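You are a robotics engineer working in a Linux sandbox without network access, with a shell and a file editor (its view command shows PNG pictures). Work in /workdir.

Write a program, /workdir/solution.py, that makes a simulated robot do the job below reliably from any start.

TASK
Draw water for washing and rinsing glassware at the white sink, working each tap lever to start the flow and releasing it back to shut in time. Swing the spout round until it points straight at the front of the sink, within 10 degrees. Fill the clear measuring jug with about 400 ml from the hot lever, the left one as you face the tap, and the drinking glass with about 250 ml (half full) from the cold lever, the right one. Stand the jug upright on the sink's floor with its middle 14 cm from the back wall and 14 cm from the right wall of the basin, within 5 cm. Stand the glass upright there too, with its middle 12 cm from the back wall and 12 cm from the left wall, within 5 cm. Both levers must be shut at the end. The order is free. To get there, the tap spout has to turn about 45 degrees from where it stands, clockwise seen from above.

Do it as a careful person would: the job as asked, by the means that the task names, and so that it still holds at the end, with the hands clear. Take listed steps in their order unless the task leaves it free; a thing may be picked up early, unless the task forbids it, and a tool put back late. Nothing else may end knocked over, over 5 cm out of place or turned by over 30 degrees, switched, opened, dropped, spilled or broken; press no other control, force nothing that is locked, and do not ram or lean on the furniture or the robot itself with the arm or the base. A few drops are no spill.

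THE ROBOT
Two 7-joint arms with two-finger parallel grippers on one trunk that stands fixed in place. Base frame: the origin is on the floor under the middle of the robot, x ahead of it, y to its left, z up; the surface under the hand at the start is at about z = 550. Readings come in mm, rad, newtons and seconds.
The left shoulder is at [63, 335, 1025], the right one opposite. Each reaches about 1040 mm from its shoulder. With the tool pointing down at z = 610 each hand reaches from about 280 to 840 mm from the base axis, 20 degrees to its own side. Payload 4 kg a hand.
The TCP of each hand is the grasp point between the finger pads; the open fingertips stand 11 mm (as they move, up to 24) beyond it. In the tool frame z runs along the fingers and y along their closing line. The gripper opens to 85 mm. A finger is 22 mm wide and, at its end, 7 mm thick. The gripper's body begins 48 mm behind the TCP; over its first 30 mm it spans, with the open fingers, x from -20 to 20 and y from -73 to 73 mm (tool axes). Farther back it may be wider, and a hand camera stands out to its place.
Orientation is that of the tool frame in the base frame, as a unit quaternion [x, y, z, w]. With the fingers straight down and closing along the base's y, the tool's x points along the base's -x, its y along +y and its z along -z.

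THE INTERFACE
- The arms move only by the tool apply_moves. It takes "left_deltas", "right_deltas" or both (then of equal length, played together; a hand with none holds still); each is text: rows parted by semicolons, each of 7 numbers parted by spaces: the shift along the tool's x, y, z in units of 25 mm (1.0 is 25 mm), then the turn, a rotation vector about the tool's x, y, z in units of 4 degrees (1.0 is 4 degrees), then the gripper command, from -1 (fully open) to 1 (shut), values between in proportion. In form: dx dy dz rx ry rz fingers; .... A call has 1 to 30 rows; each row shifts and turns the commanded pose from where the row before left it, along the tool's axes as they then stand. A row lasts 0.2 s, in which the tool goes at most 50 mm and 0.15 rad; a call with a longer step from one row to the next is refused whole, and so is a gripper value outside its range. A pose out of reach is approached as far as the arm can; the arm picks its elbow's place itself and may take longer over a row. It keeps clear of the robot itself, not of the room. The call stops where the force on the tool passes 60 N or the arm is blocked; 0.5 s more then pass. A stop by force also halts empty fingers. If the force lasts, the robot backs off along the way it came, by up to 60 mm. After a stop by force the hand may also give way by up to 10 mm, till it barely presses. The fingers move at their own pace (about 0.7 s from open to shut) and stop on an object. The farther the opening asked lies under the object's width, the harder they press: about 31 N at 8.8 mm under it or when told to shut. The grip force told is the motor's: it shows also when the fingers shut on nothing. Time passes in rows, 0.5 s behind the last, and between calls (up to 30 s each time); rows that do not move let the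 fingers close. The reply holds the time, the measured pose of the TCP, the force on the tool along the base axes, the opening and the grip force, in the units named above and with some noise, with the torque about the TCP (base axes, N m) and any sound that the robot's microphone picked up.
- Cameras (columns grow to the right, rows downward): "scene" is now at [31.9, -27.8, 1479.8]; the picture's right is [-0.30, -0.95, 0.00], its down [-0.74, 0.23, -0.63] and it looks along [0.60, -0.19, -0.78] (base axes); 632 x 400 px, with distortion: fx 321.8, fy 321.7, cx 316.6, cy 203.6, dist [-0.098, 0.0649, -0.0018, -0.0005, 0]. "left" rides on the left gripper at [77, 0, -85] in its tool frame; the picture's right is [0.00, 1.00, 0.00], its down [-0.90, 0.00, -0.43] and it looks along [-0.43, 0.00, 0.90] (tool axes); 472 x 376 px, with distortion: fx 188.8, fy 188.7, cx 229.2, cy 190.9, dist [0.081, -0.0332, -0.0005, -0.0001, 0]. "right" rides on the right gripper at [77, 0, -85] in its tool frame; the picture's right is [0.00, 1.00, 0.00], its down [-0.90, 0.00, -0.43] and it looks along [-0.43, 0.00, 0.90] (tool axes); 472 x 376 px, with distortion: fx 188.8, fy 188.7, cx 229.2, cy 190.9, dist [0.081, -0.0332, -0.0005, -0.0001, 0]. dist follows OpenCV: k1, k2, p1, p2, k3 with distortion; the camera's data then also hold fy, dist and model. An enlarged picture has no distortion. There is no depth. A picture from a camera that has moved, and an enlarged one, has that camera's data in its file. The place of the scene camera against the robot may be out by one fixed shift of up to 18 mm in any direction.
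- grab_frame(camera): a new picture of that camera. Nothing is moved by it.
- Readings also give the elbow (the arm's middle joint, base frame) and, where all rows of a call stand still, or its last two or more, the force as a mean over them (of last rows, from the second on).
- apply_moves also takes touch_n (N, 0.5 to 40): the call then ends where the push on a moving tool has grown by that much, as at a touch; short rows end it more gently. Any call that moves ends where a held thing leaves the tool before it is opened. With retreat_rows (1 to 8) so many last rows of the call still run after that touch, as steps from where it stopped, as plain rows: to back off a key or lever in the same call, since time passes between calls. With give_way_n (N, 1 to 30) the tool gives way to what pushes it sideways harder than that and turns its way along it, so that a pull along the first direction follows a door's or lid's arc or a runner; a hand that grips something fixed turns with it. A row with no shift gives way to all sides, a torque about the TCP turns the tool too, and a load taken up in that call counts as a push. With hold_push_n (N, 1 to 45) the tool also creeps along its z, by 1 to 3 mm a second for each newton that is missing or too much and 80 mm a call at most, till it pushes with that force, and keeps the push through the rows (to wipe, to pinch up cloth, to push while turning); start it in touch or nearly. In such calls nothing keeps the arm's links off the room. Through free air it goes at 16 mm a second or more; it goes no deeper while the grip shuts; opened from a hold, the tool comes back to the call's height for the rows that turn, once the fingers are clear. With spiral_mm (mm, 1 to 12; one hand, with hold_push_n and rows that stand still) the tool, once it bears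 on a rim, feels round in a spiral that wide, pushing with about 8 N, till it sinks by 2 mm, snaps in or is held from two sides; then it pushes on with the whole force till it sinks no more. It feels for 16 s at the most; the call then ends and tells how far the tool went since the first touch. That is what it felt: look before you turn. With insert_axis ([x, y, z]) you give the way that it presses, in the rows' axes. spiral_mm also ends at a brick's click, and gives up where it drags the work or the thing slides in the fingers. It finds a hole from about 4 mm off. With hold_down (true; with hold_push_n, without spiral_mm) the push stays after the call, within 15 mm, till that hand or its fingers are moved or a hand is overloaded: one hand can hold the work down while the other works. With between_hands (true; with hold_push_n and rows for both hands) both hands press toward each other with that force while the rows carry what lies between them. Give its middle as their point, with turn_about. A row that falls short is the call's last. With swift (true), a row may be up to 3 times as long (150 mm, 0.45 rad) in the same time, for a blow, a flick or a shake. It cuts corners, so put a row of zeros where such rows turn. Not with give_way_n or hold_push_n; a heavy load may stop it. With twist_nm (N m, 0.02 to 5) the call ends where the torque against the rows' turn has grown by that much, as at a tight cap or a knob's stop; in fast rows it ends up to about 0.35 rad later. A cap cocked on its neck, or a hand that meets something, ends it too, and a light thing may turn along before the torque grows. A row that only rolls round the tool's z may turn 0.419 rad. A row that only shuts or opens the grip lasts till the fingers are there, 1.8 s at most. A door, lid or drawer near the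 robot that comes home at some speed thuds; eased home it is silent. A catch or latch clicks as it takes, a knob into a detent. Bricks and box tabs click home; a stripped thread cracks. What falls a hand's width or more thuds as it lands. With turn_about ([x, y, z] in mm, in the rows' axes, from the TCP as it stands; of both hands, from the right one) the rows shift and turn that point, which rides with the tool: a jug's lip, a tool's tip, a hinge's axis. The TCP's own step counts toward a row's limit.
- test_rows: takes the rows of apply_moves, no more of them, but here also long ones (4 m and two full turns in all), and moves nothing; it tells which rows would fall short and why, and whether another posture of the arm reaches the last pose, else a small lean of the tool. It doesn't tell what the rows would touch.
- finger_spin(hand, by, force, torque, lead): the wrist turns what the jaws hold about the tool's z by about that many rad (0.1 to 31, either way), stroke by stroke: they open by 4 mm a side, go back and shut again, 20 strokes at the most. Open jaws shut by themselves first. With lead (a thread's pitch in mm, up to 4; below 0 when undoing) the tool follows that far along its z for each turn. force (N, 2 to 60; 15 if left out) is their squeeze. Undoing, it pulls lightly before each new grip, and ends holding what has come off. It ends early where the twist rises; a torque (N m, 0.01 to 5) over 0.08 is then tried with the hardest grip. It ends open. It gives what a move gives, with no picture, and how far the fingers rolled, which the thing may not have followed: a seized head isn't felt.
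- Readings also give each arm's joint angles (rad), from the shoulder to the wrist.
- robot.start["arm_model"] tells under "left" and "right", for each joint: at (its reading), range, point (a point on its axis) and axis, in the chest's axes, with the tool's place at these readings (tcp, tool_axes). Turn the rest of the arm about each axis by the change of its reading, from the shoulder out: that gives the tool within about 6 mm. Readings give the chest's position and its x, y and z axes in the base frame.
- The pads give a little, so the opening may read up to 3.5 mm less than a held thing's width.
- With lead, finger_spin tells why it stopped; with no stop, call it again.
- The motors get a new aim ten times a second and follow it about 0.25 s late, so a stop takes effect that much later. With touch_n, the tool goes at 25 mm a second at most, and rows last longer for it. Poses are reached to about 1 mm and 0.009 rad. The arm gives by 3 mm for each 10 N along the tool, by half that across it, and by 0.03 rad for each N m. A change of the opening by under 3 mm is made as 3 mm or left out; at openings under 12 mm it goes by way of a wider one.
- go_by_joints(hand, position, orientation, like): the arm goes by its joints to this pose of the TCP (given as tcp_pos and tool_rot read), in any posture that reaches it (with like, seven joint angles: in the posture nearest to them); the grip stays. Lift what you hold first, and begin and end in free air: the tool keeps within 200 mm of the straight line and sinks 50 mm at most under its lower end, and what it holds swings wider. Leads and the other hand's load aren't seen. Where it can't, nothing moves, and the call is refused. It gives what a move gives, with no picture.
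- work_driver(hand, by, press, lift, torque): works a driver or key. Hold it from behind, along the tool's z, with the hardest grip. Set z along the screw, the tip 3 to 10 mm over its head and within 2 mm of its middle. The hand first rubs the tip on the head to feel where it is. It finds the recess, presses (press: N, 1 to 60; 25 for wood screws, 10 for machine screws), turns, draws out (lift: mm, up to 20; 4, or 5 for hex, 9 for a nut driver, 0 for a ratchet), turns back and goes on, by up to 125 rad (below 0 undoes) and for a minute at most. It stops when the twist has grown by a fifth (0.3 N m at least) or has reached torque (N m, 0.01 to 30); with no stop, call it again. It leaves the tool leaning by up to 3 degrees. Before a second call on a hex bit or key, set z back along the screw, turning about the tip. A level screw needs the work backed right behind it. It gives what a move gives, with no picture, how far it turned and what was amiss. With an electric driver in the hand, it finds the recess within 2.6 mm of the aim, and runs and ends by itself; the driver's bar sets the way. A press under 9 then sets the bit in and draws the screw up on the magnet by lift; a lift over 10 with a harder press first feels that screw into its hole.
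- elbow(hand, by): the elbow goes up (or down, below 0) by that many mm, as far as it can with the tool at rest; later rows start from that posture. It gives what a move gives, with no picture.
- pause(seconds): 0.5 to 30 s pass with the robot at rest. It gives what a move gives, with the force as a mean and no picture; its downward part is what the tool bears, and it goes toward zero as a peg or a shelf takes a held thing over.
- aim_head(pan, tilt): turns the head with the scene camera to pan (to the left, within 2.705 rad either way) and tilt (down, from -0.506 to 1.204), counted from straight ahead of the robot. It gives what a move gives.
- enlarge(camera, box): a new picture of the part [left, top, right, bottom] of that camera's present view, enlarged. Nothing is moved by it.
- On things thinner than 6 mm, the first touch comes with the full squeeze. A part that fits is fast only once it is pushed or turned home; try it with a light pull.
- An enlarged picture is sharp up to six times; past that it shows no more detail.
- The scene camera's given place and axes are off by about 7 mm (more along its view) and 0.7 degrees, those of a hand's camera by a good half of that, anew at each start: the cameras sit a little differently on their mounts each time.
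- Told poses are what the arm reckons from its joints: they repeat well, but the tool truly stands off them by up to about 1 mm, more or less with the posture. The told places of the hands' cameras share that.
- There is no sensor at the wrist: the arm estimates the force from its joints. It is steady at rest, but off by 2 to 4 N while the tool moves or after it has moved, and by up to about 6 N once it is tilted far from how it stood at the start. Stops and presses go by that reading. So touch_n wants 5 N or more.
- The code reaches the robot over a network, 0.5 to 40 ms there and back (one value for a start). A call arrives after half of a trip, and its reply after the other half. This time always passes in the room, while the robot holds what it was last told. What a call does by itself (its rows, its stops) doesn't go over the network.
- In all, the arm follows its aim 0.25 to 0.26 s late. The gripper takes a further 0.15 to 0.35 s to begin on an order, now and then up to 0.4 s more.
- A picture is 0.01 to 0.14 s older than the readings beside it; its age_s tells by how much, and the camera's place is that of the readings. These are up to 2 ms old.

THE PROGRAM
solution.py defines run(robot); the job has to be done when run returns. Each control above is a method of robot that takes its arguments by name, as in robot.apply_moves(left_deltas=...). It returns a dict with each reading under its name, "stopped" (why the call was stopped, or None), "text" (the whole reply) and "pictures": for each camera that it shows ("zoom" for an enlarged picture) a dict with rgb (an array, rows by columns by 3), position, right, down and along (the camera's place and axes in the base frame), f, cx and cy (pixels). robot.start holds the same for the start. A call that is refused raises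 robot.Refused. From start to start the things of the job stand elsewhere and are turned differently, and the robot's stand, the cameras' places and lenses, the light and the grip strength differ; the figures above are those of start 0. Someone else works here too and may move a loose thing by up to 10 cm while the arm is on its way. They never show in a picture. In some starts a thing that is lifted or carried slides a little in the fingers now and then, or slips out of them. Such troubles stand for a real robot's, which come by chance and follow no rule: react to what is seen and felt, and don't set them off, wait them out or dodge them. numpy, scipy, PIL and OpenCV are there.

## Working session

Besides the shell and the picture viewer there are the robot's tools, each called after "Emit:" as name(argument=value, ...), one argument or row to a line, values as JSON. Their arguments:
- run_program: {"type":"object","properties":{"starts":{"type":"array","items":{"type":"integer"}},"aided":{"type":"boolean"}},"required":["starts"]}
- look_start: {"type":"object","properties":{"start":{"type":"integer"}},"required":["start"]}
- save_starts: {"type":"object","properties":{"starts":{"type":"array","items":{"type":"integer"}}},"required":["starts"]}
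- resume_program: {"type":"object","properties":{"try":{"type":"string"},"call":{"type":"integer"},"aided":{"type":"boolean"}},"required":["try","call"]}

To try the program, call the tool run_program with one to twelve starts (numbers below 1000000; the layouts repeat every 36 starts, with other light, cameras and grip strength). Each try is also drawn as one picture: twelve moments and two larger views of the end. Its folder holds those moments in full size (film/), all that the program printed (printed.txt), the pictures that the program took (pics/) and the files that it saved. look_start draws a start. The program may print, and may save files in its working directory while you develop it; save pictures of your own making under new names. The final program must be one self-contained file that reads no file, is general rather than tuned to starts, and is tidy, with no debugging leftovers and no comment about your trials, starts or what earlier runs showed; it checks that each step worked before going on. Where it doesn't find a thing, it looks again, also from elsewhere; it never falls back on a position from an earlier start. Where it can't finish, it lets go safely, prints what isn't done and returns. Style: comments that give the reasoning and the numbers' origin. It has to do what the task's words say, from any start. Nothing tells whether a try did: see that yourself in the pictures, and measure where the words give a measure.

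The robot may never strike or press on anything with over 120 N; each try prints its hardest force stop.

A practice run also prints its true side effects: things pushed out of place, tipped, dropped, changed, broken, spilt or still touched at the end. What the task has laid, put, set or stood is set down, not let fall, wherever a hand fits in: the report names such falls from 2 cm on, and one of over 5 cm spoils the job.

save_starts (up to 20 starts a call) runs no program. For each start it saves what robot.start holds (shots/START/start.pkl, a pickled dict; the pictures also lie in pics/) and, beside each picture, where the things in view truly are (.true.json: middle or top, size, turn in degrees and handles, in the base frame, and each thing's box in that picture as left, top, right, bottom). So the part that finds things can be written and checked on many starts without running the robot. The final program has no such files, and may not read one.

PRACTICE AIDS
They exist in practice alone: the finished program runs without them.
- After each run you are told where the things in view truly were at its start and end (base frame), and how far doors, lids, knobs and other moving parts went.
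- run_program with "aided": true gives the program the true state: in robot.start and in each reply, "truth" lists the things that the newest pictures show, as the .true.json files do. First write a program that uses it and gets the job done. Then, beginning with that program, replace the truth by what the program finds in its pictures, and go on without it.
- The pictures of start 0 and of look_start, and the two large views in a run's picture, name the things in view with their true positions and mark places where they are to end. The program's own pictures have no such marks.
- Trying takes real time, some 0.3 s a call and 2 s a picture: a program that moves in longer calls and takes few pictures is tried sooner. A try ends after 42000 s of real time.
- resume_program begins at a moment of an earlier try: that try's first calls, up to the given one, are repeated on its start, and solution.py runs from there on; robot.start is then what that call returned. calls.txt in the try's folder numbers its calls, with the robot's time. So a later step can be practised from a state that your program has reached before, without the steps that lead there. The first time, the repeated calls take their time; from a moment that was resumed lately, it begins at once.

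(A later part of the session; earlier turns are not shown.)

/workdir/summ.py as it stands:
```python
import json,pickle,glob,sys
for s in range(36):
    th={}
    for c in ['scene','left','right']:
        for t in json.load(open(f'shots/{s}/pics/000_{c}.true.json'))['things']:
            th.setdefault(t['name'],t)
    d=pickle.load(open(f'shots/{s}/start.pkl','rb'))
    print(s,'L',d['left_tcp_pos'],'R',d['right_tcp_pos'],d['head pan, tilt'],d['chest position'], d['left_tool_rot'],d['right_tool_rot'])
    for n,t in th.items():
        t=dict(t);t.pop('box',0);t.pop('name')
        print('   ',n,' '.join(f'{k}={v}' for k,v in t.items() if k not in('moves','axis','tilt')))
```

```bash
cd /workdir; python3 -m pip list 2>/dev/null | head -50; python3 -c "
import cv2,numpy as np,scipy;print(cv2.__version__,np.__version__,scipy.__version__)
import pickle
ims=[]
for s in [1,5,14,16,24,15]:
    d=pickle.load(open(f'shots/{s}/start.pkl','rb'))
    ims.append(d['pictures']['scene']['rgb'])
m=np.vstack([np.hstack(ims[i:i+2]) for i in (0,2,4)])
cv2.imwrite('/tmp/m.png',m[...,::-1])
"; which gcc cc g++
```

```text
4.12.0 2.3.5 1.16.1which: no gcc in (/usr/local/sbin:/usr/local/bin:/usr/sbin:/usr/bin:/sbin:/bin)
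which: no cc in (/usr/local/sbin:/usr/local/bin:/usr/sbin:/usr/bin:/sbin:/bin)
which: no g++ in (/usr/local/sbin:/usr/local/bin:/usr/sbin:/usr/bin:/sbin:/bin)
```

View /tmp/m.png

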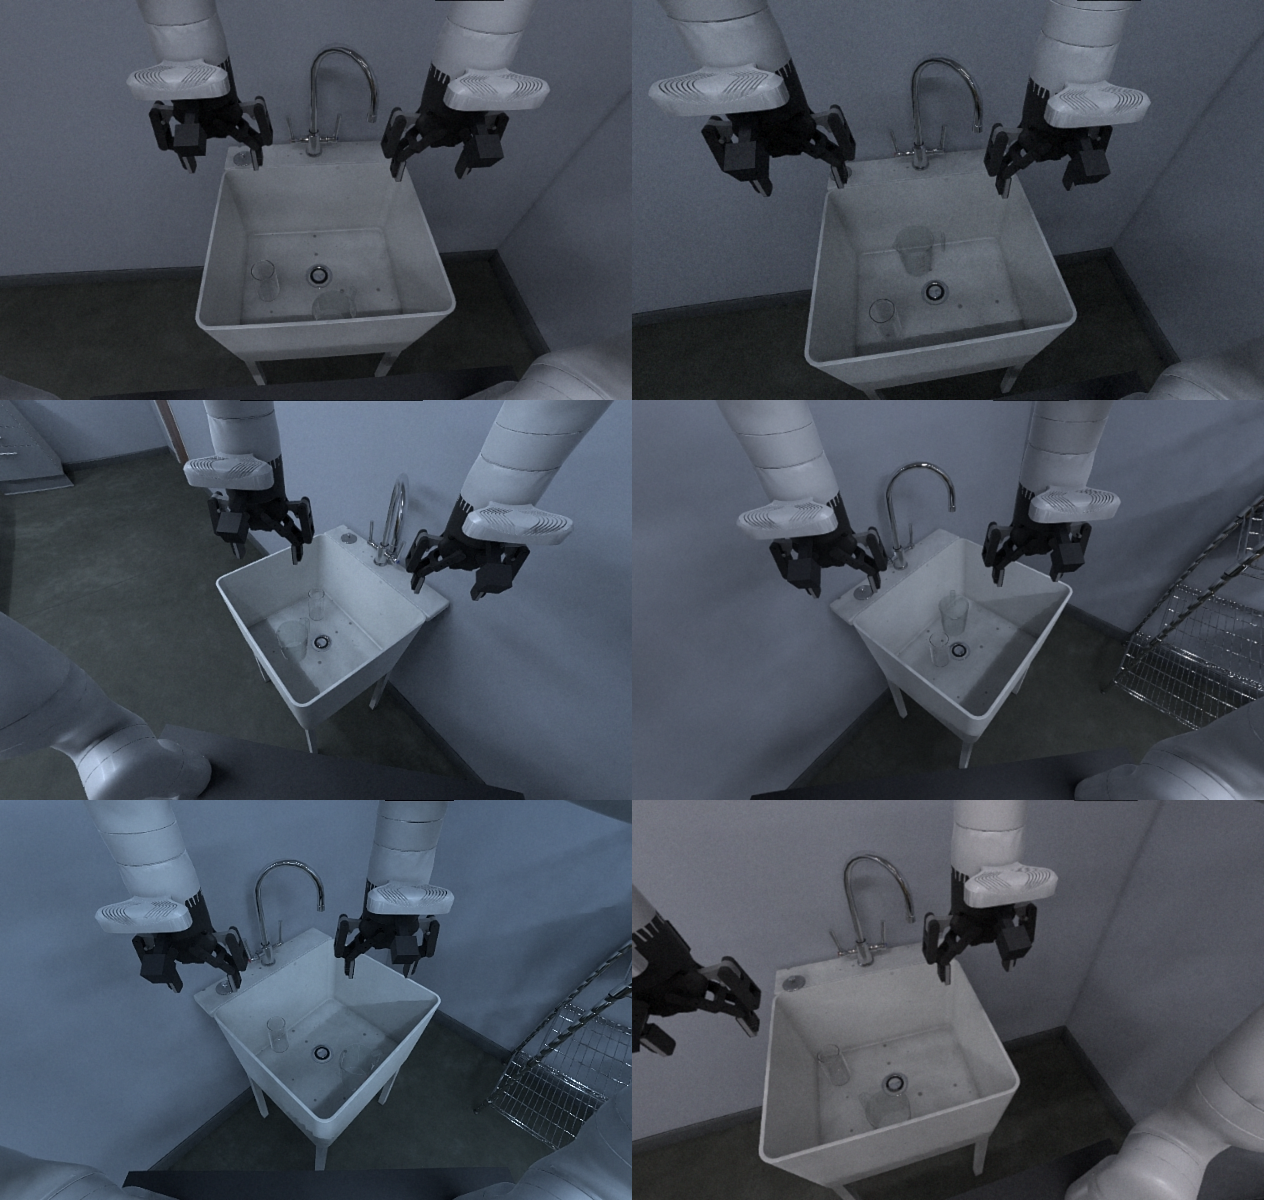

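```bash
cd /workdir; cat > solution.py <<'E'
import os, numpy as np
def run(robot):
    print(os.getcwd(), os.listdir('.'), __file__ if '__file__' in globals() else None)
    print(os.path.exists('/workdir/summ.py'))
    print([m for m in dir(robot) if not m.startswith('_')])
    print(robot.start.get('truth'))
    r=robot.enlarge(camera='scene', box=[270,30,400,170])
    print(r['text']); print({k:v for k,v in r['pictures']['zoom'].items() if k!='rgb'}, r['pictures']['zoom']['rgb'].shape)
    r=robot.enlarge(camera='scene', box=[275,105,355,165])
    print({k:v for k,v in r['pictures']['zoom'].items() if k!='rgb'}, r['pictures']['zoom']['rgb'].shape)
    r=robot.enlarge(camera='scene', box=[220,210,420,340])
    r=robot.enlarge(camera='scene', box=[180,130,470,340])
    r=robot.enlarge(camera='right', box=[160,60,360,210])
    r=robot.apply_moves(left_deltas='0 0 0 0 0 0 -1')
    print(r['text']); print(r.keys(), r['pictures'].keys())
    print(r.get('truth'))
    r=robot.test_rows(left_deltas='0 0 20 0 0 0 -1')
    print(r)
E
```

```text
(no output)
```

Emit:
run_program(
  starts=[1],
  aided=true,
)

```text
start 1: the program ran to its end; ended at 1 s after 7 calls; force stops 0; side effects: none; picture: runs/003_start1/film.png
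truly, at the start (base frame, mm): tap spout middle [740.0, -105.0, 1130.0], turned to 45.0 degrees (shut 0.0, open 60.0); measuring jug middle [352.0, -87.0, 622.0], turned -42.0 degrees; utility sink inside top [493.0, -50.0, 550.0], turned -90.0 degrees; drinking glass middle [473.0, 118.0, 624.0], turned 145.0 degrees
truly, at the end (base frame, mm): tap spout middle [740.0, -105.0, 1130.0], turned to 45.0 degrees (shut 0.0, open 60.0); measuring jug middle [352.0, -87.0, 622.0], turned -42.0 degrees; utility sink inside top [493.0, -50.0, 550.0], turned -90.0 degrees; drinking glass middle [473.0, 118.0, 624.0], turned 145.0 degrees
truly, parts that move: tap spout turns from 0 (shut) to 60 (open) degrees: 45 at the start, 45 to 45 on the way, 45 at the end
s: [0.621, 0.175, -0.03, 1.161, 0.005, 1.806, 2.494]
left_elbow: [122.0, 292.0, 1438.9]
right_tcp_pos: [326.7, -186.1, 1203.7]
right_tool_rot: [0.0, 1.0, -0.001, 0.0]
right_wrist_force: [-0.1, 0.1, -0.1]
right_mean force: [-0.01, -0.01, -0.1]
right_moment: [0.01, -0.02, 0.0]
right_width: 85.2
right_finger_force: 0.2
right_joint angles: [0.606, -0.012, 0.112, 1.367, 0.002, 1.787, 2.649]
right_elbow: [59.0, -337.0, 1446.1]
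left joints allow a turn about the tool's z of: [0.524, -5.76]
chest position: [0.1, -0.0, 1024.8]
chest axes: [[1.0, 0.0, 0.0], [0.0, 1.0, 0.0], [0.0, 0.0, 1.0]]
head pan, tilt: [-0.065, 0.848]
dict_keys(['stopped', 'text', 't', 'left_tcp_pos', 'left_tool_rot', 'left_wrist_force', 'left_mean force', 'left_moment', 'left_width', 'left_finger_force', 'left_joint angles', 'left_elbow', 'right_tcp_pos', 'right_tool_rot', 'right_wrist_force', 'right_mean force', 'right_moment', 'right_width', 'right_finger_force', 'right_joint angles', 'right_elbow', "left joints allow a turn about the tool's z of", 'chest position', 'chest axes', 'head pan, tilt', 'truth', 'pictures']) dict_keys([])
[{'name': 'tap spout', 'centre': [740.0, -105.0, 1130.0], 'handles': [[661.0, -184.0, 1093.0]], 'moves': 'turns', 'axis': [0.0, 0.0, 1.0], 'pivot': [795.0, -50.0, 950.0], 'now': 45.0, 'shut_open': [0.0, 60.0]}, {'name': 'measuring jug', 'centre': [352.0, -87.0, 622.0], 'size': [173.0, 120.0, 145.0], 'yaw': -42.0, 'tilt': 0, 'foot_top_z': [550.0, 695.0], 'handles': [[411.0, -141.0, 630.0]]}, {'name': 'utility sink inside', 'top': [493.0, -50.0, 550.0], 'size': [504.0, 434.0], 'yaw': -90.0}, {'name': 'drinking glass', 'centre': [473.0, 118.0, 624.0], 'size': [72.0, 70.0, 148.0], 'yaw': 145.0, 'tilt': 0, 'foot_top_z': [550.0, 698.0]}]
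{'stopped': None, 'text': 'every row is in reach', 'every row is in reach': '', 'truth': [{'name': 'tap spout', 'centre': [740.0, -105.0, 1130.0], 'handles': [[661.0, -184.0, 1093.0]], 'moves': 'turns', 'axis': [0.0, 0.0, 1.0], 'pivot': [795.0, -50.0, 950.0], 'now': 45.0, 'shut_open': [0.0, 60.0]}, {'name': 'measuring jug', 'centre': [352.0, -87.0, 622.0], 'size': [173.0, 120.0, 145.0], 'yaw': -42.0, 'tilt': 0, 'foot_top_z': [550.0, 695.0], 'handles': [[411.0, -141.0, 630.0]]}, {'name': 'utility sink inside', 'top': [493.0, -50.0, 550.0], 'size': [504.0, 434.0], 'yaw': -90.0}, {'name': 'drinking glass', 'centre': [473.0, 118.0, 624.0], 'size': [72.0, 70.0, 148.0], 'yaw': 145.0, 'tilt': 0, 'foot_top_z': [550.0, 698.0]}], 'pictures': {}}
```

```bash
cd /workdir; ls -R runs/003_start1; cat runs/003_start1/calls.txt; head -c 3000 runs/003_start1/printed.txt
```

```text
runs/003_start1:
calls.txt
film
film.png
pics
printed.txt
solution.py

runs/003_start1/film:
00_0s.png
01_0s.png
02_0s.png
03_0s.png
04_0s.png
05_0s.png
06_1s.png
07_1s.png
08_1s.png
09_1s.png
10_1s.png
11_1s.png

runs/003_start1/pics:
000_left.json
000_left.png
000_right.json
000_right.png
000_scene.json
000_scene.png
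001_zoom.json
001_zoom.png
002_zoom.json
002_zoom.png
003_zoom.json
003_zoom.png
004_zoom.json
004_zoom.png
005_zoom.json
005_zoom.png
1 0.0 s enlarge
2 0.1 s enlarge
3 0.1 s enlarge
4 0.1 s enlarge
5 0.1 s enlarge
6 0.9 s apply_moves
7 0.9 s test_rows
/workdir/runs/003_start1 ['.link', 'solution.py', 'printed.txt', 'pics'] solution.py
True
['Refused', 'start']
[{'name': 'tap spout', 'centre': [740.0, -105.0, 1130.0], 'handles': [[661.0, -184.0, 1093.0]], 'moves': 'turns', 'axis': [0.0, 0.0, 1.0], 'pivot': [795.0, -50.0, 950.0], 'now': 45.0, 'shut_open': [0.0, 60.0]}, {'name': 'measuring jug', 'centre': [352.0, -87.0, 622.0], 'size': [173.0, 120.0, 145.0], 'yaw': -42.0, 'tilt': 0, 'foot_top_z': [550.0, 695.0], 'handles': [[411.0, -141.0, 630.0]]}, {'name': 'utility sink inside', 'top': [493.0, -50.0, 550.0], 'size': [504.0, 434.0], 'yaw': -90.0}, {'name': 'drinking glass', 'centre': [473.0, 118.0, 624.0], 'size': [72.0, 70.0, 148.0], 'yaw': 145.0, 'tilt': 0, 'foot_top_z': [550.0, 698.0]}]
2.74 times; it has an f, cx and cy of its own
{'position': array([  39.4,   -6.2, 1484.2]), 'right': array([-0.0638, -0.998 ,  0.    ]), 'down': array([-0.7483,  0.0479, -0.6616]), 'along': array([ 0.6603, -0.0422, -0.7499]), 'f': 842.5, 'cx': 263.7, 'cy': 487.5, 'age_s': 0.034} (396, 632, 3)
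{'position': array([  39.4,   -6.2, 1484.2]), 'right': array([-0.0638, -0.998 ,  0.    ]), 'down': array([-0.7483,  0.0479, -0.6616]), 'along': array([ 0.6603, -0.0422, -0.7499]), 'f': 2001.8, 'cx': 326.4, 'cy': 646.5, 'age_s': 0.031} (396, 632, 3)
t: 0.9
left_tcp_pos: [361.8, 102.3, 1203.2]
left_tool_rot: [0.0, 1.0, 0.0, 0.0]
left_wrist_force: [0.0, 0.0, -0.1]
left_mean force: [0.03, 0.03, -0.05]
left_moment: [0.03, -0.01, 0.0]
left_width: 85.2
left_finger_force: 0.0
left_joint angles: [0.621, 0.175, -0.03, 1.161, 0.005, 1.806, 2.494]
left_elbow: [122.0, 292.0, 1438.9]
right_tcp_pos: [326.7, -186.1, 1203.7]
right_tool_rot: [0.0, 1.0, -0.001, 0.0]
right_wrist_force: [-0.1, 0.1, -0.1]
right_mean force: [-0.01, -0.01, -0.1]
right_moment: [0.01, -0.02, 0.0]
right_width: 85.2
right_finger_force: 0.2
right_joint angles: [0.606, -0.012, 0.112, 1.367, 0.002, 1.787, 2.649]
right_elbow: [59.0, -337.0, 1446.1]
left joints allow a turn about the tool's z of: [0.524, -5.76]
chest position: [0.1, -0.0, 1024.8]
chest axes: [[1.0, 0.0, 0.0], [0.0, 1.0, 0.0], [0.0, 0.0, 1.0]]
head pan, tilt: [-0.065, 0.848]
dict_keys(['stopped', 'text', 't', 'left_tcp_pos', 'left_tool_rot', 'left_wrist_force', 'left_mean force', 'left_moment', 'left_width', 'left_finger_force', 'left_joint angles', 'left_elbow', 'right_tcp_pos', 'right_tool_rot', 'right_wrist_force', 'right_mean force', 'right_moment', 'right_width', 'right_finger_force', 'right_joint angles', 'right_elbow', "left joints allow a turn about the tool's z of", 'chest position', 'chest axes', 'head pan, tilt', 'truth', 'pictures']) dict_keys([])
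[{'name': 'tap spout', 'centre': [740.0, -105.0, 1130.0], 'handles': [[661.0, -184.0, 1093.0]], 'moves': 'turns', 'axis': [0.0, 0.0, 1.0], 'pivot': [795.0, -50.0, 950.0], 'now': 45.0, 'shut_open': [0.0, 60.0]}, {'name': 'measuring jug', 'centre': [352.0, -87.0, 622.0], 'size': [173.0, 120.0, 145.0], 'yaw': -42.0, 'tilt': 0, 'foot_top_z': [550.0, 695.
```

```bash
cd /workdir; cat > mont.py <<'E'
import sys,cv2,numpy as np
# usage: mont.py out cols gain files...
out=sys.argv[1];cols=int(sys.argv[2]);gain=sys.argv[3]
ims=[]
for f in sys.argv[4:]:
    im=cv2.imread(f)
    if gain=='a':
        lo,hi=np.percentile(im,[0.5,99.7]); im=np.clip((im-lo)*255./(hi-lo),0,255).astype(np.uint8)
    else: im=np.clip(im*float(gain),0,255).astype(np.uint8)
    cv2.putText(im,f.split('/')[-1][:-4],(3,12),0,0.45,(0,255,255),1)
    ims.append(im)
h=max(i.shape[0] for i in ims);w=max(i.shape[1] for i in ims)
rows=(len(ims)+cols-1)//cols
M=np.zeros((rows*h,cols*w,3),np.uint8)
for k,i in enumerate(ims):
    M[k//cols*h:k//cols*h+i.shape[0],k%cols*w:k%cols*w+i.shape[1]]=i
cv2.imwrite(out,M)
E
python3 mont.py /tmp/m.png 2 a runs/003_start1/pics/00[1-5]_zoom.png
```

```text
(no output)
```

View /tmp/m.png

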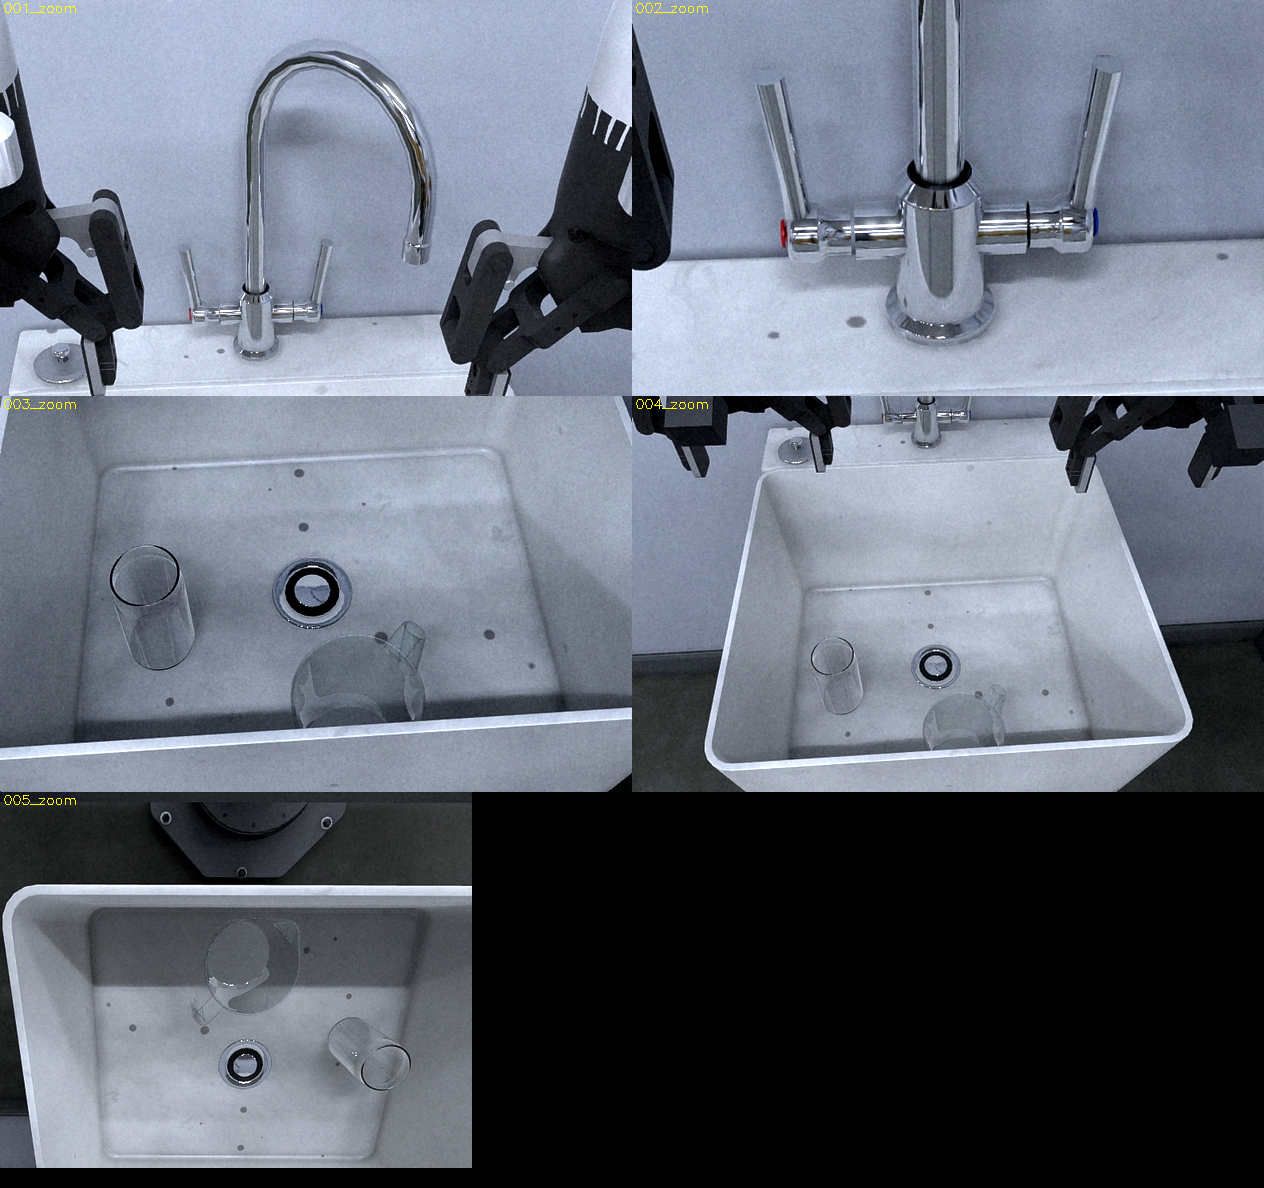

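View /workdir/runs/003_start1/film.png

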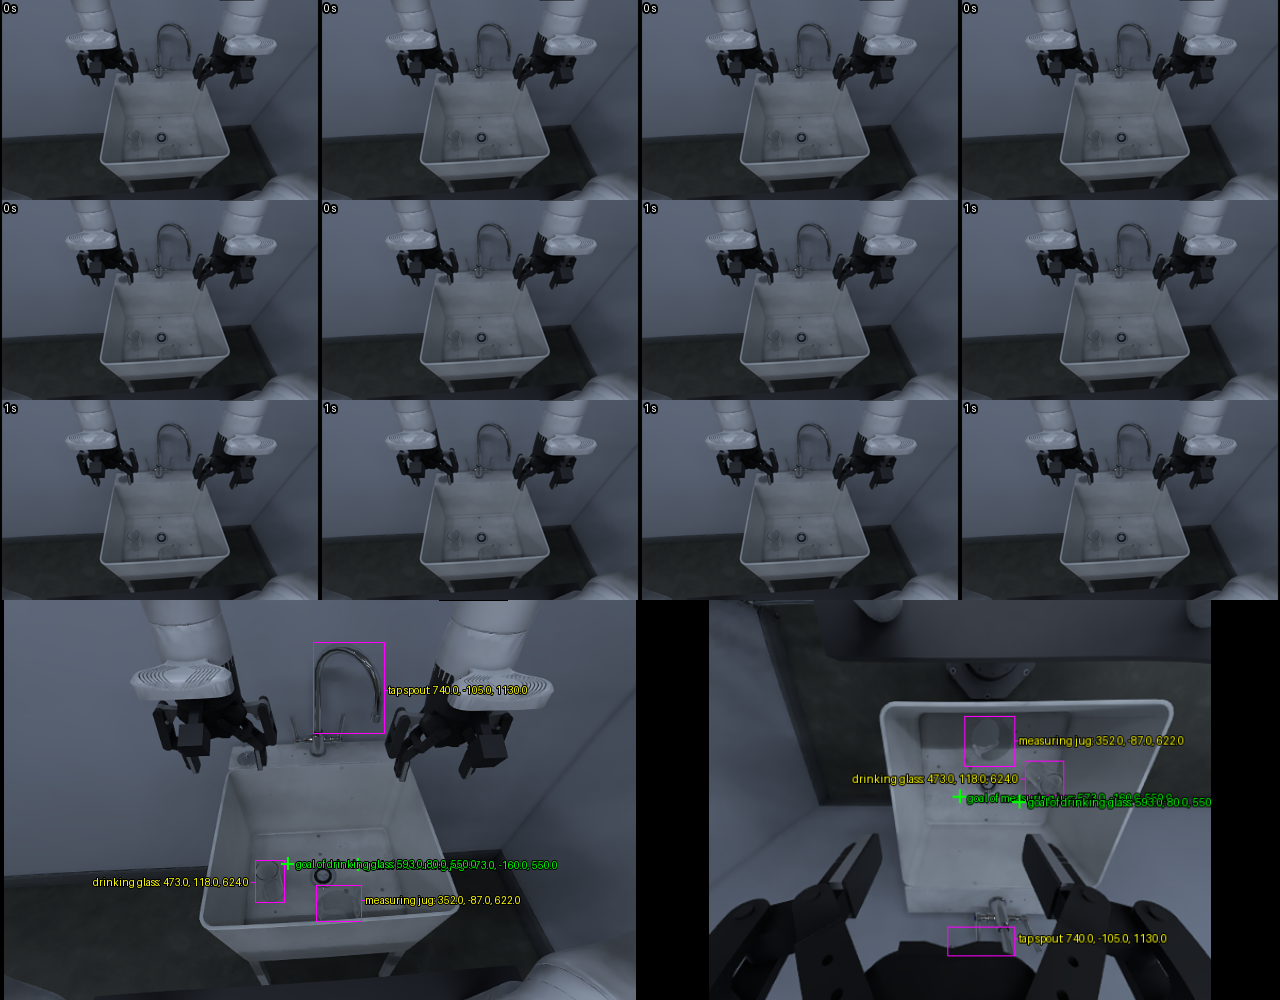

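```bash
mkdir -p /workdir/dev; cd /workdir; cat > dev/lib.py <<'E'
import numpy as np, cv2, json, pickle
from scipy.spatial.transform import Rotation as Rot
np.set_printoptions(precision=2, suppress=True, linewidth=170)
DOWN=np.diag([-1.,1.,-1.])
def rz(d): return Rot.from_euler('z',d,degrees=True).as_matrix()
def ry(d): return Rot.from_euler('y',d,degrees=True).as_matrix()
def rx(d): return Rot.from_euler('x',d,degrees=True).as_matrix()
def tool(az,tilt,roll=0):
    """fingers point down, leaning by tilt toward azimuth az; camera on the low side"""
    return rz(az)@ry(-tilt)@DOWN@rz(roll)
def grip_cmd(w): return float(np.clip(1-2*w/85.,-1,1))
class Bot:
    def __init__(s,robot):
        s.r=robot; s.last=robot.start; s.g={'left':-1,'right':-1}
        s.truth={}
        s.upd(robot.start)
        for h in s.g:
            if s.last[h+'_finger_force']>5: s.g[h]=1
            else: s.g[h]=grip_cmd(s.last[h+'_width'])
    def upd(s,r):
        if 'left_tcp_pos' in r: s.last=r
        for t in r.get('truth',[]) or []: s.truth[t['name']]=t
        return r
    def pose(s,h):
        return np.array(s.last[h+'_tcp_pos'],float), Rot.from_quat(s.last[h+'_tool_rot']).as_matrix()
    def rows(s,h,way,step=40,ang=0.12,start=None):
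        p,R=start or s.pose(h); out=[]
        for q,Q in way:
            q=np.array(q,float); Q=R if Q is None else Q
            rv=Rot.from_matrix(R.T@Q).as_rotvec()
            n=max(1,int(np.ceil(max(np.linalg.norm(q-p)/step,np.linalg.norm(rv)/ang))))
            d=(q-p)/n; dR=Rot.from_rotvec(rv/n).as_matrix()
            for i in range(n):
                out.append(np.r_[R.T@d/25,np.degrees(rv/n)/4,s.g[h]]); R=R@dR
            p=q
        return out
    def txt(s,rows): return '; '.join(' '.join('%.4f'%v for v in r) for r in rows)
    def go(s,h,way,step=40,ang=0.12,quiet=False,**kw):
        rows=s.rows(h,way,step,ang)
        for i in range(0,len(rows),30):
            r=s.upd(s.r.apply_moves(**{h+'_deltas':s.txt(rows[i:i+30])},**kw))
            if r['stopped']: break
        if not quiet: s.show(h,np.array(way[-1][0]))
        return r
    def show(s,h,aim=None):
        r=s.last; p,R=s.pose(h)
        print('t%.1f'%r['t'],h,'p',p,'' if aim is None else 'err %s'%(p-aim),'F',r[h+'_wrist_force'],r.get(h+'_mean force',''),'M',r[h+'_moment'],'w',r[h+'_width'],r[h+'_finger_force'],'q',r[h+'_joint angles'],'el',r[h+'_elbow'],'STOP '+str(r['stopped']) if r['stopped'] else '',{k:v for k,v in r.items() if 'sound' in k or 'hear' in k} or '')
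    def grip(s,h,w):
        s.g[h]=grip_cmd(w)
        r=s.upd(s.r.apply_moves(**{h+'_deltas':'0 0 0 0 0 0 %.3f'%s.g[h]})); s.show(h); return r
    def pic(s,c): return s.upd(s.r.grab_frame(camera=c))['pictures'][c]
    def zoom(s,c,box): return s.upd(s.r.enlarge(camera=c,box=[int(v) for v in box]))['pictures']['zoom']
    def sink(s):
        t=s.truth['utility sink inside']; yaw=t['yaw']+90
        return np.array([t['top'][0],t['top'][1],0.]),yaw
def project(c,P):
    P=np.asarray(P,float)-np.array(c['position'])
    z=P@np.array(c['along']); x=P@np.array(c['right'])/z; y=P@np.array(c['down'])/z
    if 'dist' in c:
        k1,k2,p1,p2,k3=c['dist']; r2=x*x+y*y; k=1+r2*(k1+r2*(k2+r2*k3))
        x,y=x*k+2*p1*x*y+p2*(r2+2*x*x),y*k+p1*(r2+2*y*y)+2*p2*x*y
    return np.stack([c['cx']+c['f']*x,c['cy']+c.get('fy',c['f'])*y],-1)
def ray(c,uv):
    uv=np.asarray(uv,float).reshape(-1,1,2)
    K=np.array([[c['f'],0,c['cx']],[0,c.get('fy',c['f']),c['cy']],[0,0,1]])
    n=cv2.undistortPoints(uv,K,np.array(c.get('dist',[0,0,0,0,0]),float)).reshape(-1,2)
    d=n[:,:1]*np.array(c['right'])+n[:,1:]*np.array(c['down'])+np.array(c['along'])
    return d/np.linalg.norm(d,axis=1,keepdims=True)
def onplane(c,uv,z):
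    d=ray(c,uv); p=np.array(c['position']); return p+d*((z-p[2])/d[:,2:])
def loadpic(f):
    c=json.load(open(f[:-4]+'.json')); c['rgb']=cv2.imread(f)[...,::-1].copy(); return c
def tri(obs):
    A=np.zeros((3,3));b=np.zeros(3);L=[]
    for c,uv in obs:
        d=ray(c,uv)[0];M=np.eye(3)-np.outer(d,d);A+=M;b+=M@np.array(c['position']);L.append((M,np.array(c['position'])))
    X=np.linalg.solve(A,b); return X,[round(float(np.linalg.norm(M@(X-p))),1) for M,p in L]
E
cat > solution.py <<'E'
import sys; sys.path.insert(0,'/workdir/dev')
from lib import *
def run(robot):
    b=Bot(robot); O,yaw=b.sink(); S=rz(yaw)
    W=lambda u,v,z:O+S@np.array([u,v,z])
    # views of the tap
    b.go('right',[([300,-330,1200],DOWN)])
    for k,(pos,R) in enumerate([(W(100,120,1040),tool(-15,45)),(W(150,200,1030),tool(-55,45)),(W(200,130,1120),tool(-35,10)),(W(50,60,1020),tool(0,60))]):
        b.go('left',[(pos,S@R)])
        c=b.pic('left')
        uv=project(c,W(302,0,990)); b.zoom('left',[uv[0]-75,uv[1]-60,uv[0]+75,uv[1]+60])
    b.go('left',[([350,300,1200],DOWN)])
    b.pic('scene')
    j=np.array(b.truth['measuring jug']['centre'])
    for k,(pos,R) in enumerate([(j+[60,0,350],tool(0,0)),(j+[60,0,200],tool(0,0)),(j+[180,-30,200],tool(0,-40)),(j+[160,-60,130],tool(-30,-35))]):
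        b.go('right',[(pos,R)])
        c=b.pic('right')
        uv=project(c,j); s=60 if k==0 else 90
        b.zoom('right',[uv[0]-s*1.25,uv[1]-s,uv[0]+s*1.25,uv[1]+s])
        if k==1: break
E
python3 - <<'E'
import sys; sys.path.insert(0,'/workdir/dev')
from lib import *
c=loadpic('/workdir/runs/003_start1/pics/004_zoom.png')
r=loadpic('/workdir/runs/003_start1/pics/005_zoom.png')
print(tri([(c,(934-632,664-396)),(r,(244,1064-792))]))
print(tri([(c,(708-632,762-396)),(c,(708-632,762-396))][:1]+[(c,(708-632,762-396))]) if 0 else '')
for z in (880,900,920):
  print(z,onplane(c,[(1193-632,724-396),(705-632,750-396),(950-632,755-396),(930-632,472-396)],z))
  print(z,onplane(r,[(3,915-792),(250,885-792)],z))
E
```

```text
(array([514.14, -48.71, 580.71]), [12.4, 12.4])

880 [[ 273.21 -309.98  880.  ]
 [ 278.58  221.29  880.  ]
 [ 256.6   -39.67  880.  ]
 [ 700.94  -46.    880.  ]]
880 [[ 267.21 -319.52  880.  ]
 [ 244.68 -117.97  880.  ]]
900 [[ 265.47 -299.92  900.  ]
 [ 270.66  213.77  900.  ]
 [ 249.41  -38.56  900.  ]
 [ 679.04  -44.68  900.  ]]
900 [[ 266.38 -312.95  900.  ]
 [ 244.96 -121.27  900.  ]]
920 [[ 257.73 -289.86  920.  ]
 [ 262.74  206.24  920.  ]
 [ 242.22  -37.45  920.  ]
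 [ 657.15  -43.36  920.  ]]
920 [[ 265.56 -306.37  920.  ]
 [ 245.23 -124.58  920.  ]]
```

Emit:
run_program(
  starts=[2],
  aided=true,
)

```text
start 2: the program ran to its end; ended at 21 s after 21 calls; force stops 0; side effects: none; picture: runs/004_start2/film.png
truly, at the start (base frame, mm): tap spout middle [740.0, -5.0, 1130.0], turned to 45.0 degrees (shut 0.0, open 60.0); measuring jug middle [427.0, 9.0, 622.0], turned 4.0 degrees; utility sink inside top [493.0, 50.0, 550.0], turned -90.0 degrees; drinking glass middle [546.0, 130.0, 624.0], turned 4.0 degrees
truly, at the end (base frame, mm): tap spout middle [740.0, -5.0, 1130.0], turned to 45.0 degrees (shut 0.0, open 60.0); measuring jug middle [427.0, 9.0, 622.0], turned 4.0 degrees; utility sink inside top [493.0, 50.0, 550.0], turned -90.0 degrees; drinking glass middle [546.0, 130.0, 624.0], turned 4.0 degrees; cold tap middle [795.0, -14.0, 931.0], turned to 0.0 degrees (shut 0.0, open 85.0); hot tap middle [795.0, 114.0, 931.0], turned to 0.0 degrees (shut 0.0, open 85.0); plug middle [792.0, 234.0, 873.0], turned -90.0 degrees
truly, parts that move: tap spout turns from 0 (shut) to 60 (open) degrees: 45 at the start, 45 to 45 on the way, 45 at the end; hot tap turns from 0 (shut) to 85 (open) degrees: 0 at the start, 0 to 0 on the way, 0 at the end; cold tap turns from 0 (shut) to 85 (open) degrees: 0 at the start, 0 to 0 on the way, 0 at the end
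t2.7 right p [ 300.1 -329.3 1199.9] err [ 0.1  0.7 -0.1] F [-0.7, 0.1, -1.1]  M [-0.15, -0.09, -0.1] w 85.2 0.0 q [0.372, -0.176, 0.279, 1.517, 0.051, 1.792, 3.058] el [-5.0, -361.0, 1439.0]  
t5.0 left p [ 593.4  170.3 1039.5] err [ 0.4  0.3 -0.5] F [-2.8, -0.9, -0.9]  M [-0.1, -0.33, -0.03] w 85.2 0.0 q [0.372, 0.19, 0.08, 1.988, 0.033, 0.183, 3.075] el [135.9, 306.0, 1437.9]  
t8.2 left p [ 637.2  241.3 1031.9] err [-5.8 -8.7  1.9] F [-0.7, -1.3, -0.8]  M [-0.01, -0.15, -0.02] w 85.2 0.1 q [-0.785, 1.421, -2.098, 1.656, 1.422, 1.292, 3.054] el [342.9, 633.9, 1093.0]  
t10.3 left p [ 680.5  191.7 1101.4] err [-12.5  11.7 -18.6] F [-2.3, 0.0, -1.1]  M [-0.18, -0.38, -0.16] w 85.2 0.1 q [-0.185, 1.176, -2.157, 0.848, 1.655, 1.957, 3.058] el [437.0, 416.2, 1190.9]  
t12.8 left p [ 542.8  110.1 1020.4] err [-0.2  0.1  0.4] F [-0.4, 1.2, -0.3]  M [-0.07, 0.09, -0.25] w 85.2 0.0 q [-0.106, 1.068, -1.676, 2.189, 2.026, 1.873, 1.133] el [422.0, 381.2, 1233.0]  
t15.2 left p [ 350.9  300.6 1200.9] err [0.9 0.6 0.9] F [0.4, -0.8, -2.4]  M [0.1, 0.05, -0.21] w 85.2 0.1 q [-0.976, 0.579, -2.032, 1.37, 0.56, 1.988, 2.267] el [174.1, 525.0, 1380.2]  
t18.8 right p [487.7   8.2 973.7] err [ 0.7 -0.8  1.7] F [0.3, 2.2, -0.9]  M [-0.4, 0.15, -0.01] w 85.2 0.1 q [0.682, 0.613, 0.033, 1.234, -0.023, 1.293, 2.492] el [250.9, -181.0, 1368.9]  
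t20.9 right p [486.5   9.3 822.4] err [-0.5  0.3  0.4] F [0.4, 1.8, 0.6]  M [-0.3, 0.23, 0.04] w 85.2 0.1 q [0.682, 0.78, 0.023, 1.449, -0.024, 0.913, 2.492] el [293.1, -148.0, 1324.0]
```

```bash
cd /workdir; ls runs/004_start2/pics/*.png; python3 mont.py /tmp/m.png 3 a $(ls runs/004_start2/pics/*.png | grep -v 000_ | grep -v scene)
```

```text
runs/004_start2/pics/000_left.png
runs/004_start2/pics/000_right.png
runs/004_start2/pics/000_scene.png
runs/004_start2/pics/004_left.png
runs/004_start2/pics/005_zoom.png
runs/004_start2/pics/007_left.png
runs/004_start2/pics/008_zoom.png
runs/004_start2/pics/011_left.png
runs/004_start2/pics/012_zoom.png
runs/004_start2/pics/014_left.png
runs/004_start2/pics/015_zoom.png
runs/004_start2/pics/017_scene.png
runs/004_start2/pics/019_right.png
runs/004_start2/pics/020_zoom.png
runs/004_start2/pics/023_right.png
runs/004_start2/pics/024_zoom.png
```

View /tmp/m.png

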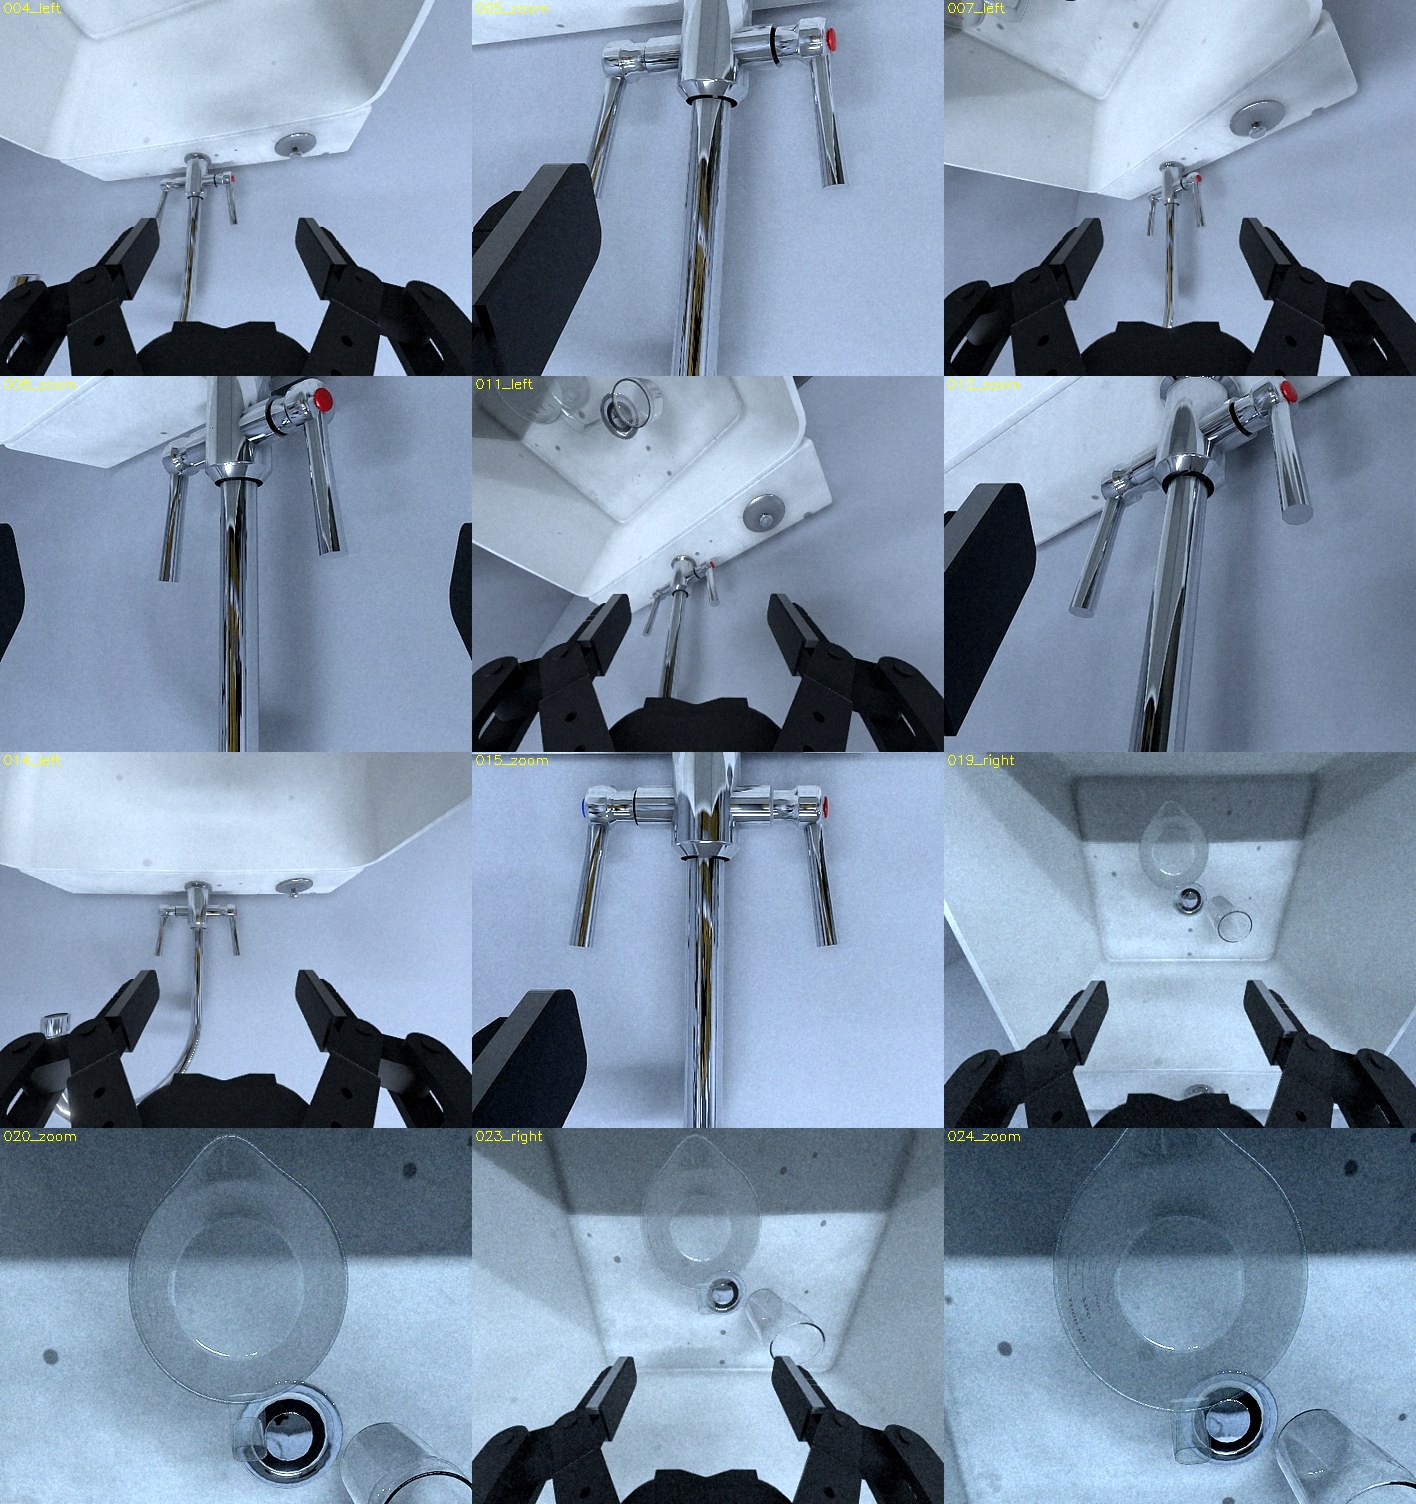

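```bash
cd /workdir; python3 - <<'E'
import sys; sys.path.insert(0,'/workdir/dev')
from lib import *
P=lambda n:loadpic(f'/workdir/runs/004_start2/pics/{n}.png')
a,b,c,d=P('005_zoom'),P('008_zoom'),P('012_zoom'),P('015_zoom')
O=np.array([493,50,0])
def T(n,obs):
    X,e=tri(obs);print(n,X-O,e)
T('hot tip',[(a,(834-472,184)),(b,(330,552-376)),(c,(1297-944,514-376)),(d,(827-472,945-752))])
T('cold tip',[(b,(169,580-376)),(c,(1081-944,611-376)),(d,(580-472,945-752))])
T('red',[(a,(831-472,39)),(b,(323,399-376)),(c,(1289-944,391-376)),(d,(826-472,807-752))])
l=[P(n) for n in('004_left','007_left','011_left','014_left')]
T('plug',[(l[0],(295,144)),(l[1],(1257-944,118)),(l[2],(764-472,512-376)),(l[3],(294,886-752))])
T('deck back left',[(l[1],(1357-944,88)),(l[2],(831-472,502-376))])
T('deck front left',[(l[1],(1328-944,14)),(l[2],(808-472,440-376))])
r1,r2=P('020_zoom'),P('024_zoom')
for z in (695,):
    print(onplane(r1,[(231,1135-1128),(129,1281-1128),(348,1281-1128),(239,1403-1128),(248,1461-1128),(232,1430-1128),(266,1430-1128)],z))
    print(onplane(r2,[(1054-944,1275-1128),(1308-944,1275-1128),(1182-944,1411-1128),(1190-944,1467-1128),(1172-944,1430-1128),(1210-944,1430-1128)],z))
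print(onplane(r1,[(172,1290-1128),(303,1290-1128),(237,1359-1128),(237,1218-1128)],553))
print(onplane(r2,[(1115-944,1285-1128),(1244-944,1285-1128),(1180-944,1352-1128),(1180-944,1216-1128)],553))
E
python3 mont.py /tmp/m.png 2 a runs/004_start2/pics/017_scene.png runs/004_start2/film/0[358]*.png
```

```text
hot tip [301.26  74.16 989.92] [0.6, 1.0, 1.1, 1.0]
cold tip [302.14 -75.76 990.34] [0.8, 0.7, 0.3]
red [301.22  73.66 905.6 ] [1.4, 0.5, 0.8, 0.5]
plug [297.06 186.86 855.68] [1.8, 1.2, 3.1, 3.1]
deck back left [353.97 281.45 844.57] [0.5, 0.5]
deck front left [245.25 281.32 835.67] [0.7, 0.7]
[[343.36   5.95 695.  ]
 [408.62 -49.68 695.  ]
 [408.59  69.29 695.  ]
 [473.37  10.18 695.  ]
 [508.22  15.78 695.  ]
 [489.23   6.   695.  ]
 [489.24  26.44 695.  ]]
[[406.71 -50.14 695.  ]
 [406.62  69.08 695.  ]
 [472.53   9.99 695.  ]
 [505.75  14.63 695.  ]
 [483.33   4.49 695.  ]
 [483.34  25.43 695.  ]]
[[414.19 -39.89 553.  ]
 [414.17  59.67 553.  ]
 [463.89   9.53 553.  ]
 [366.85   9.47 553.  ]]
[[412.38 -42.49 553.  ]
 [412.31  59.59 553.  ]
 [463.72   8.89 553.  ]
 [365.94   8.96 553.  ]]
```

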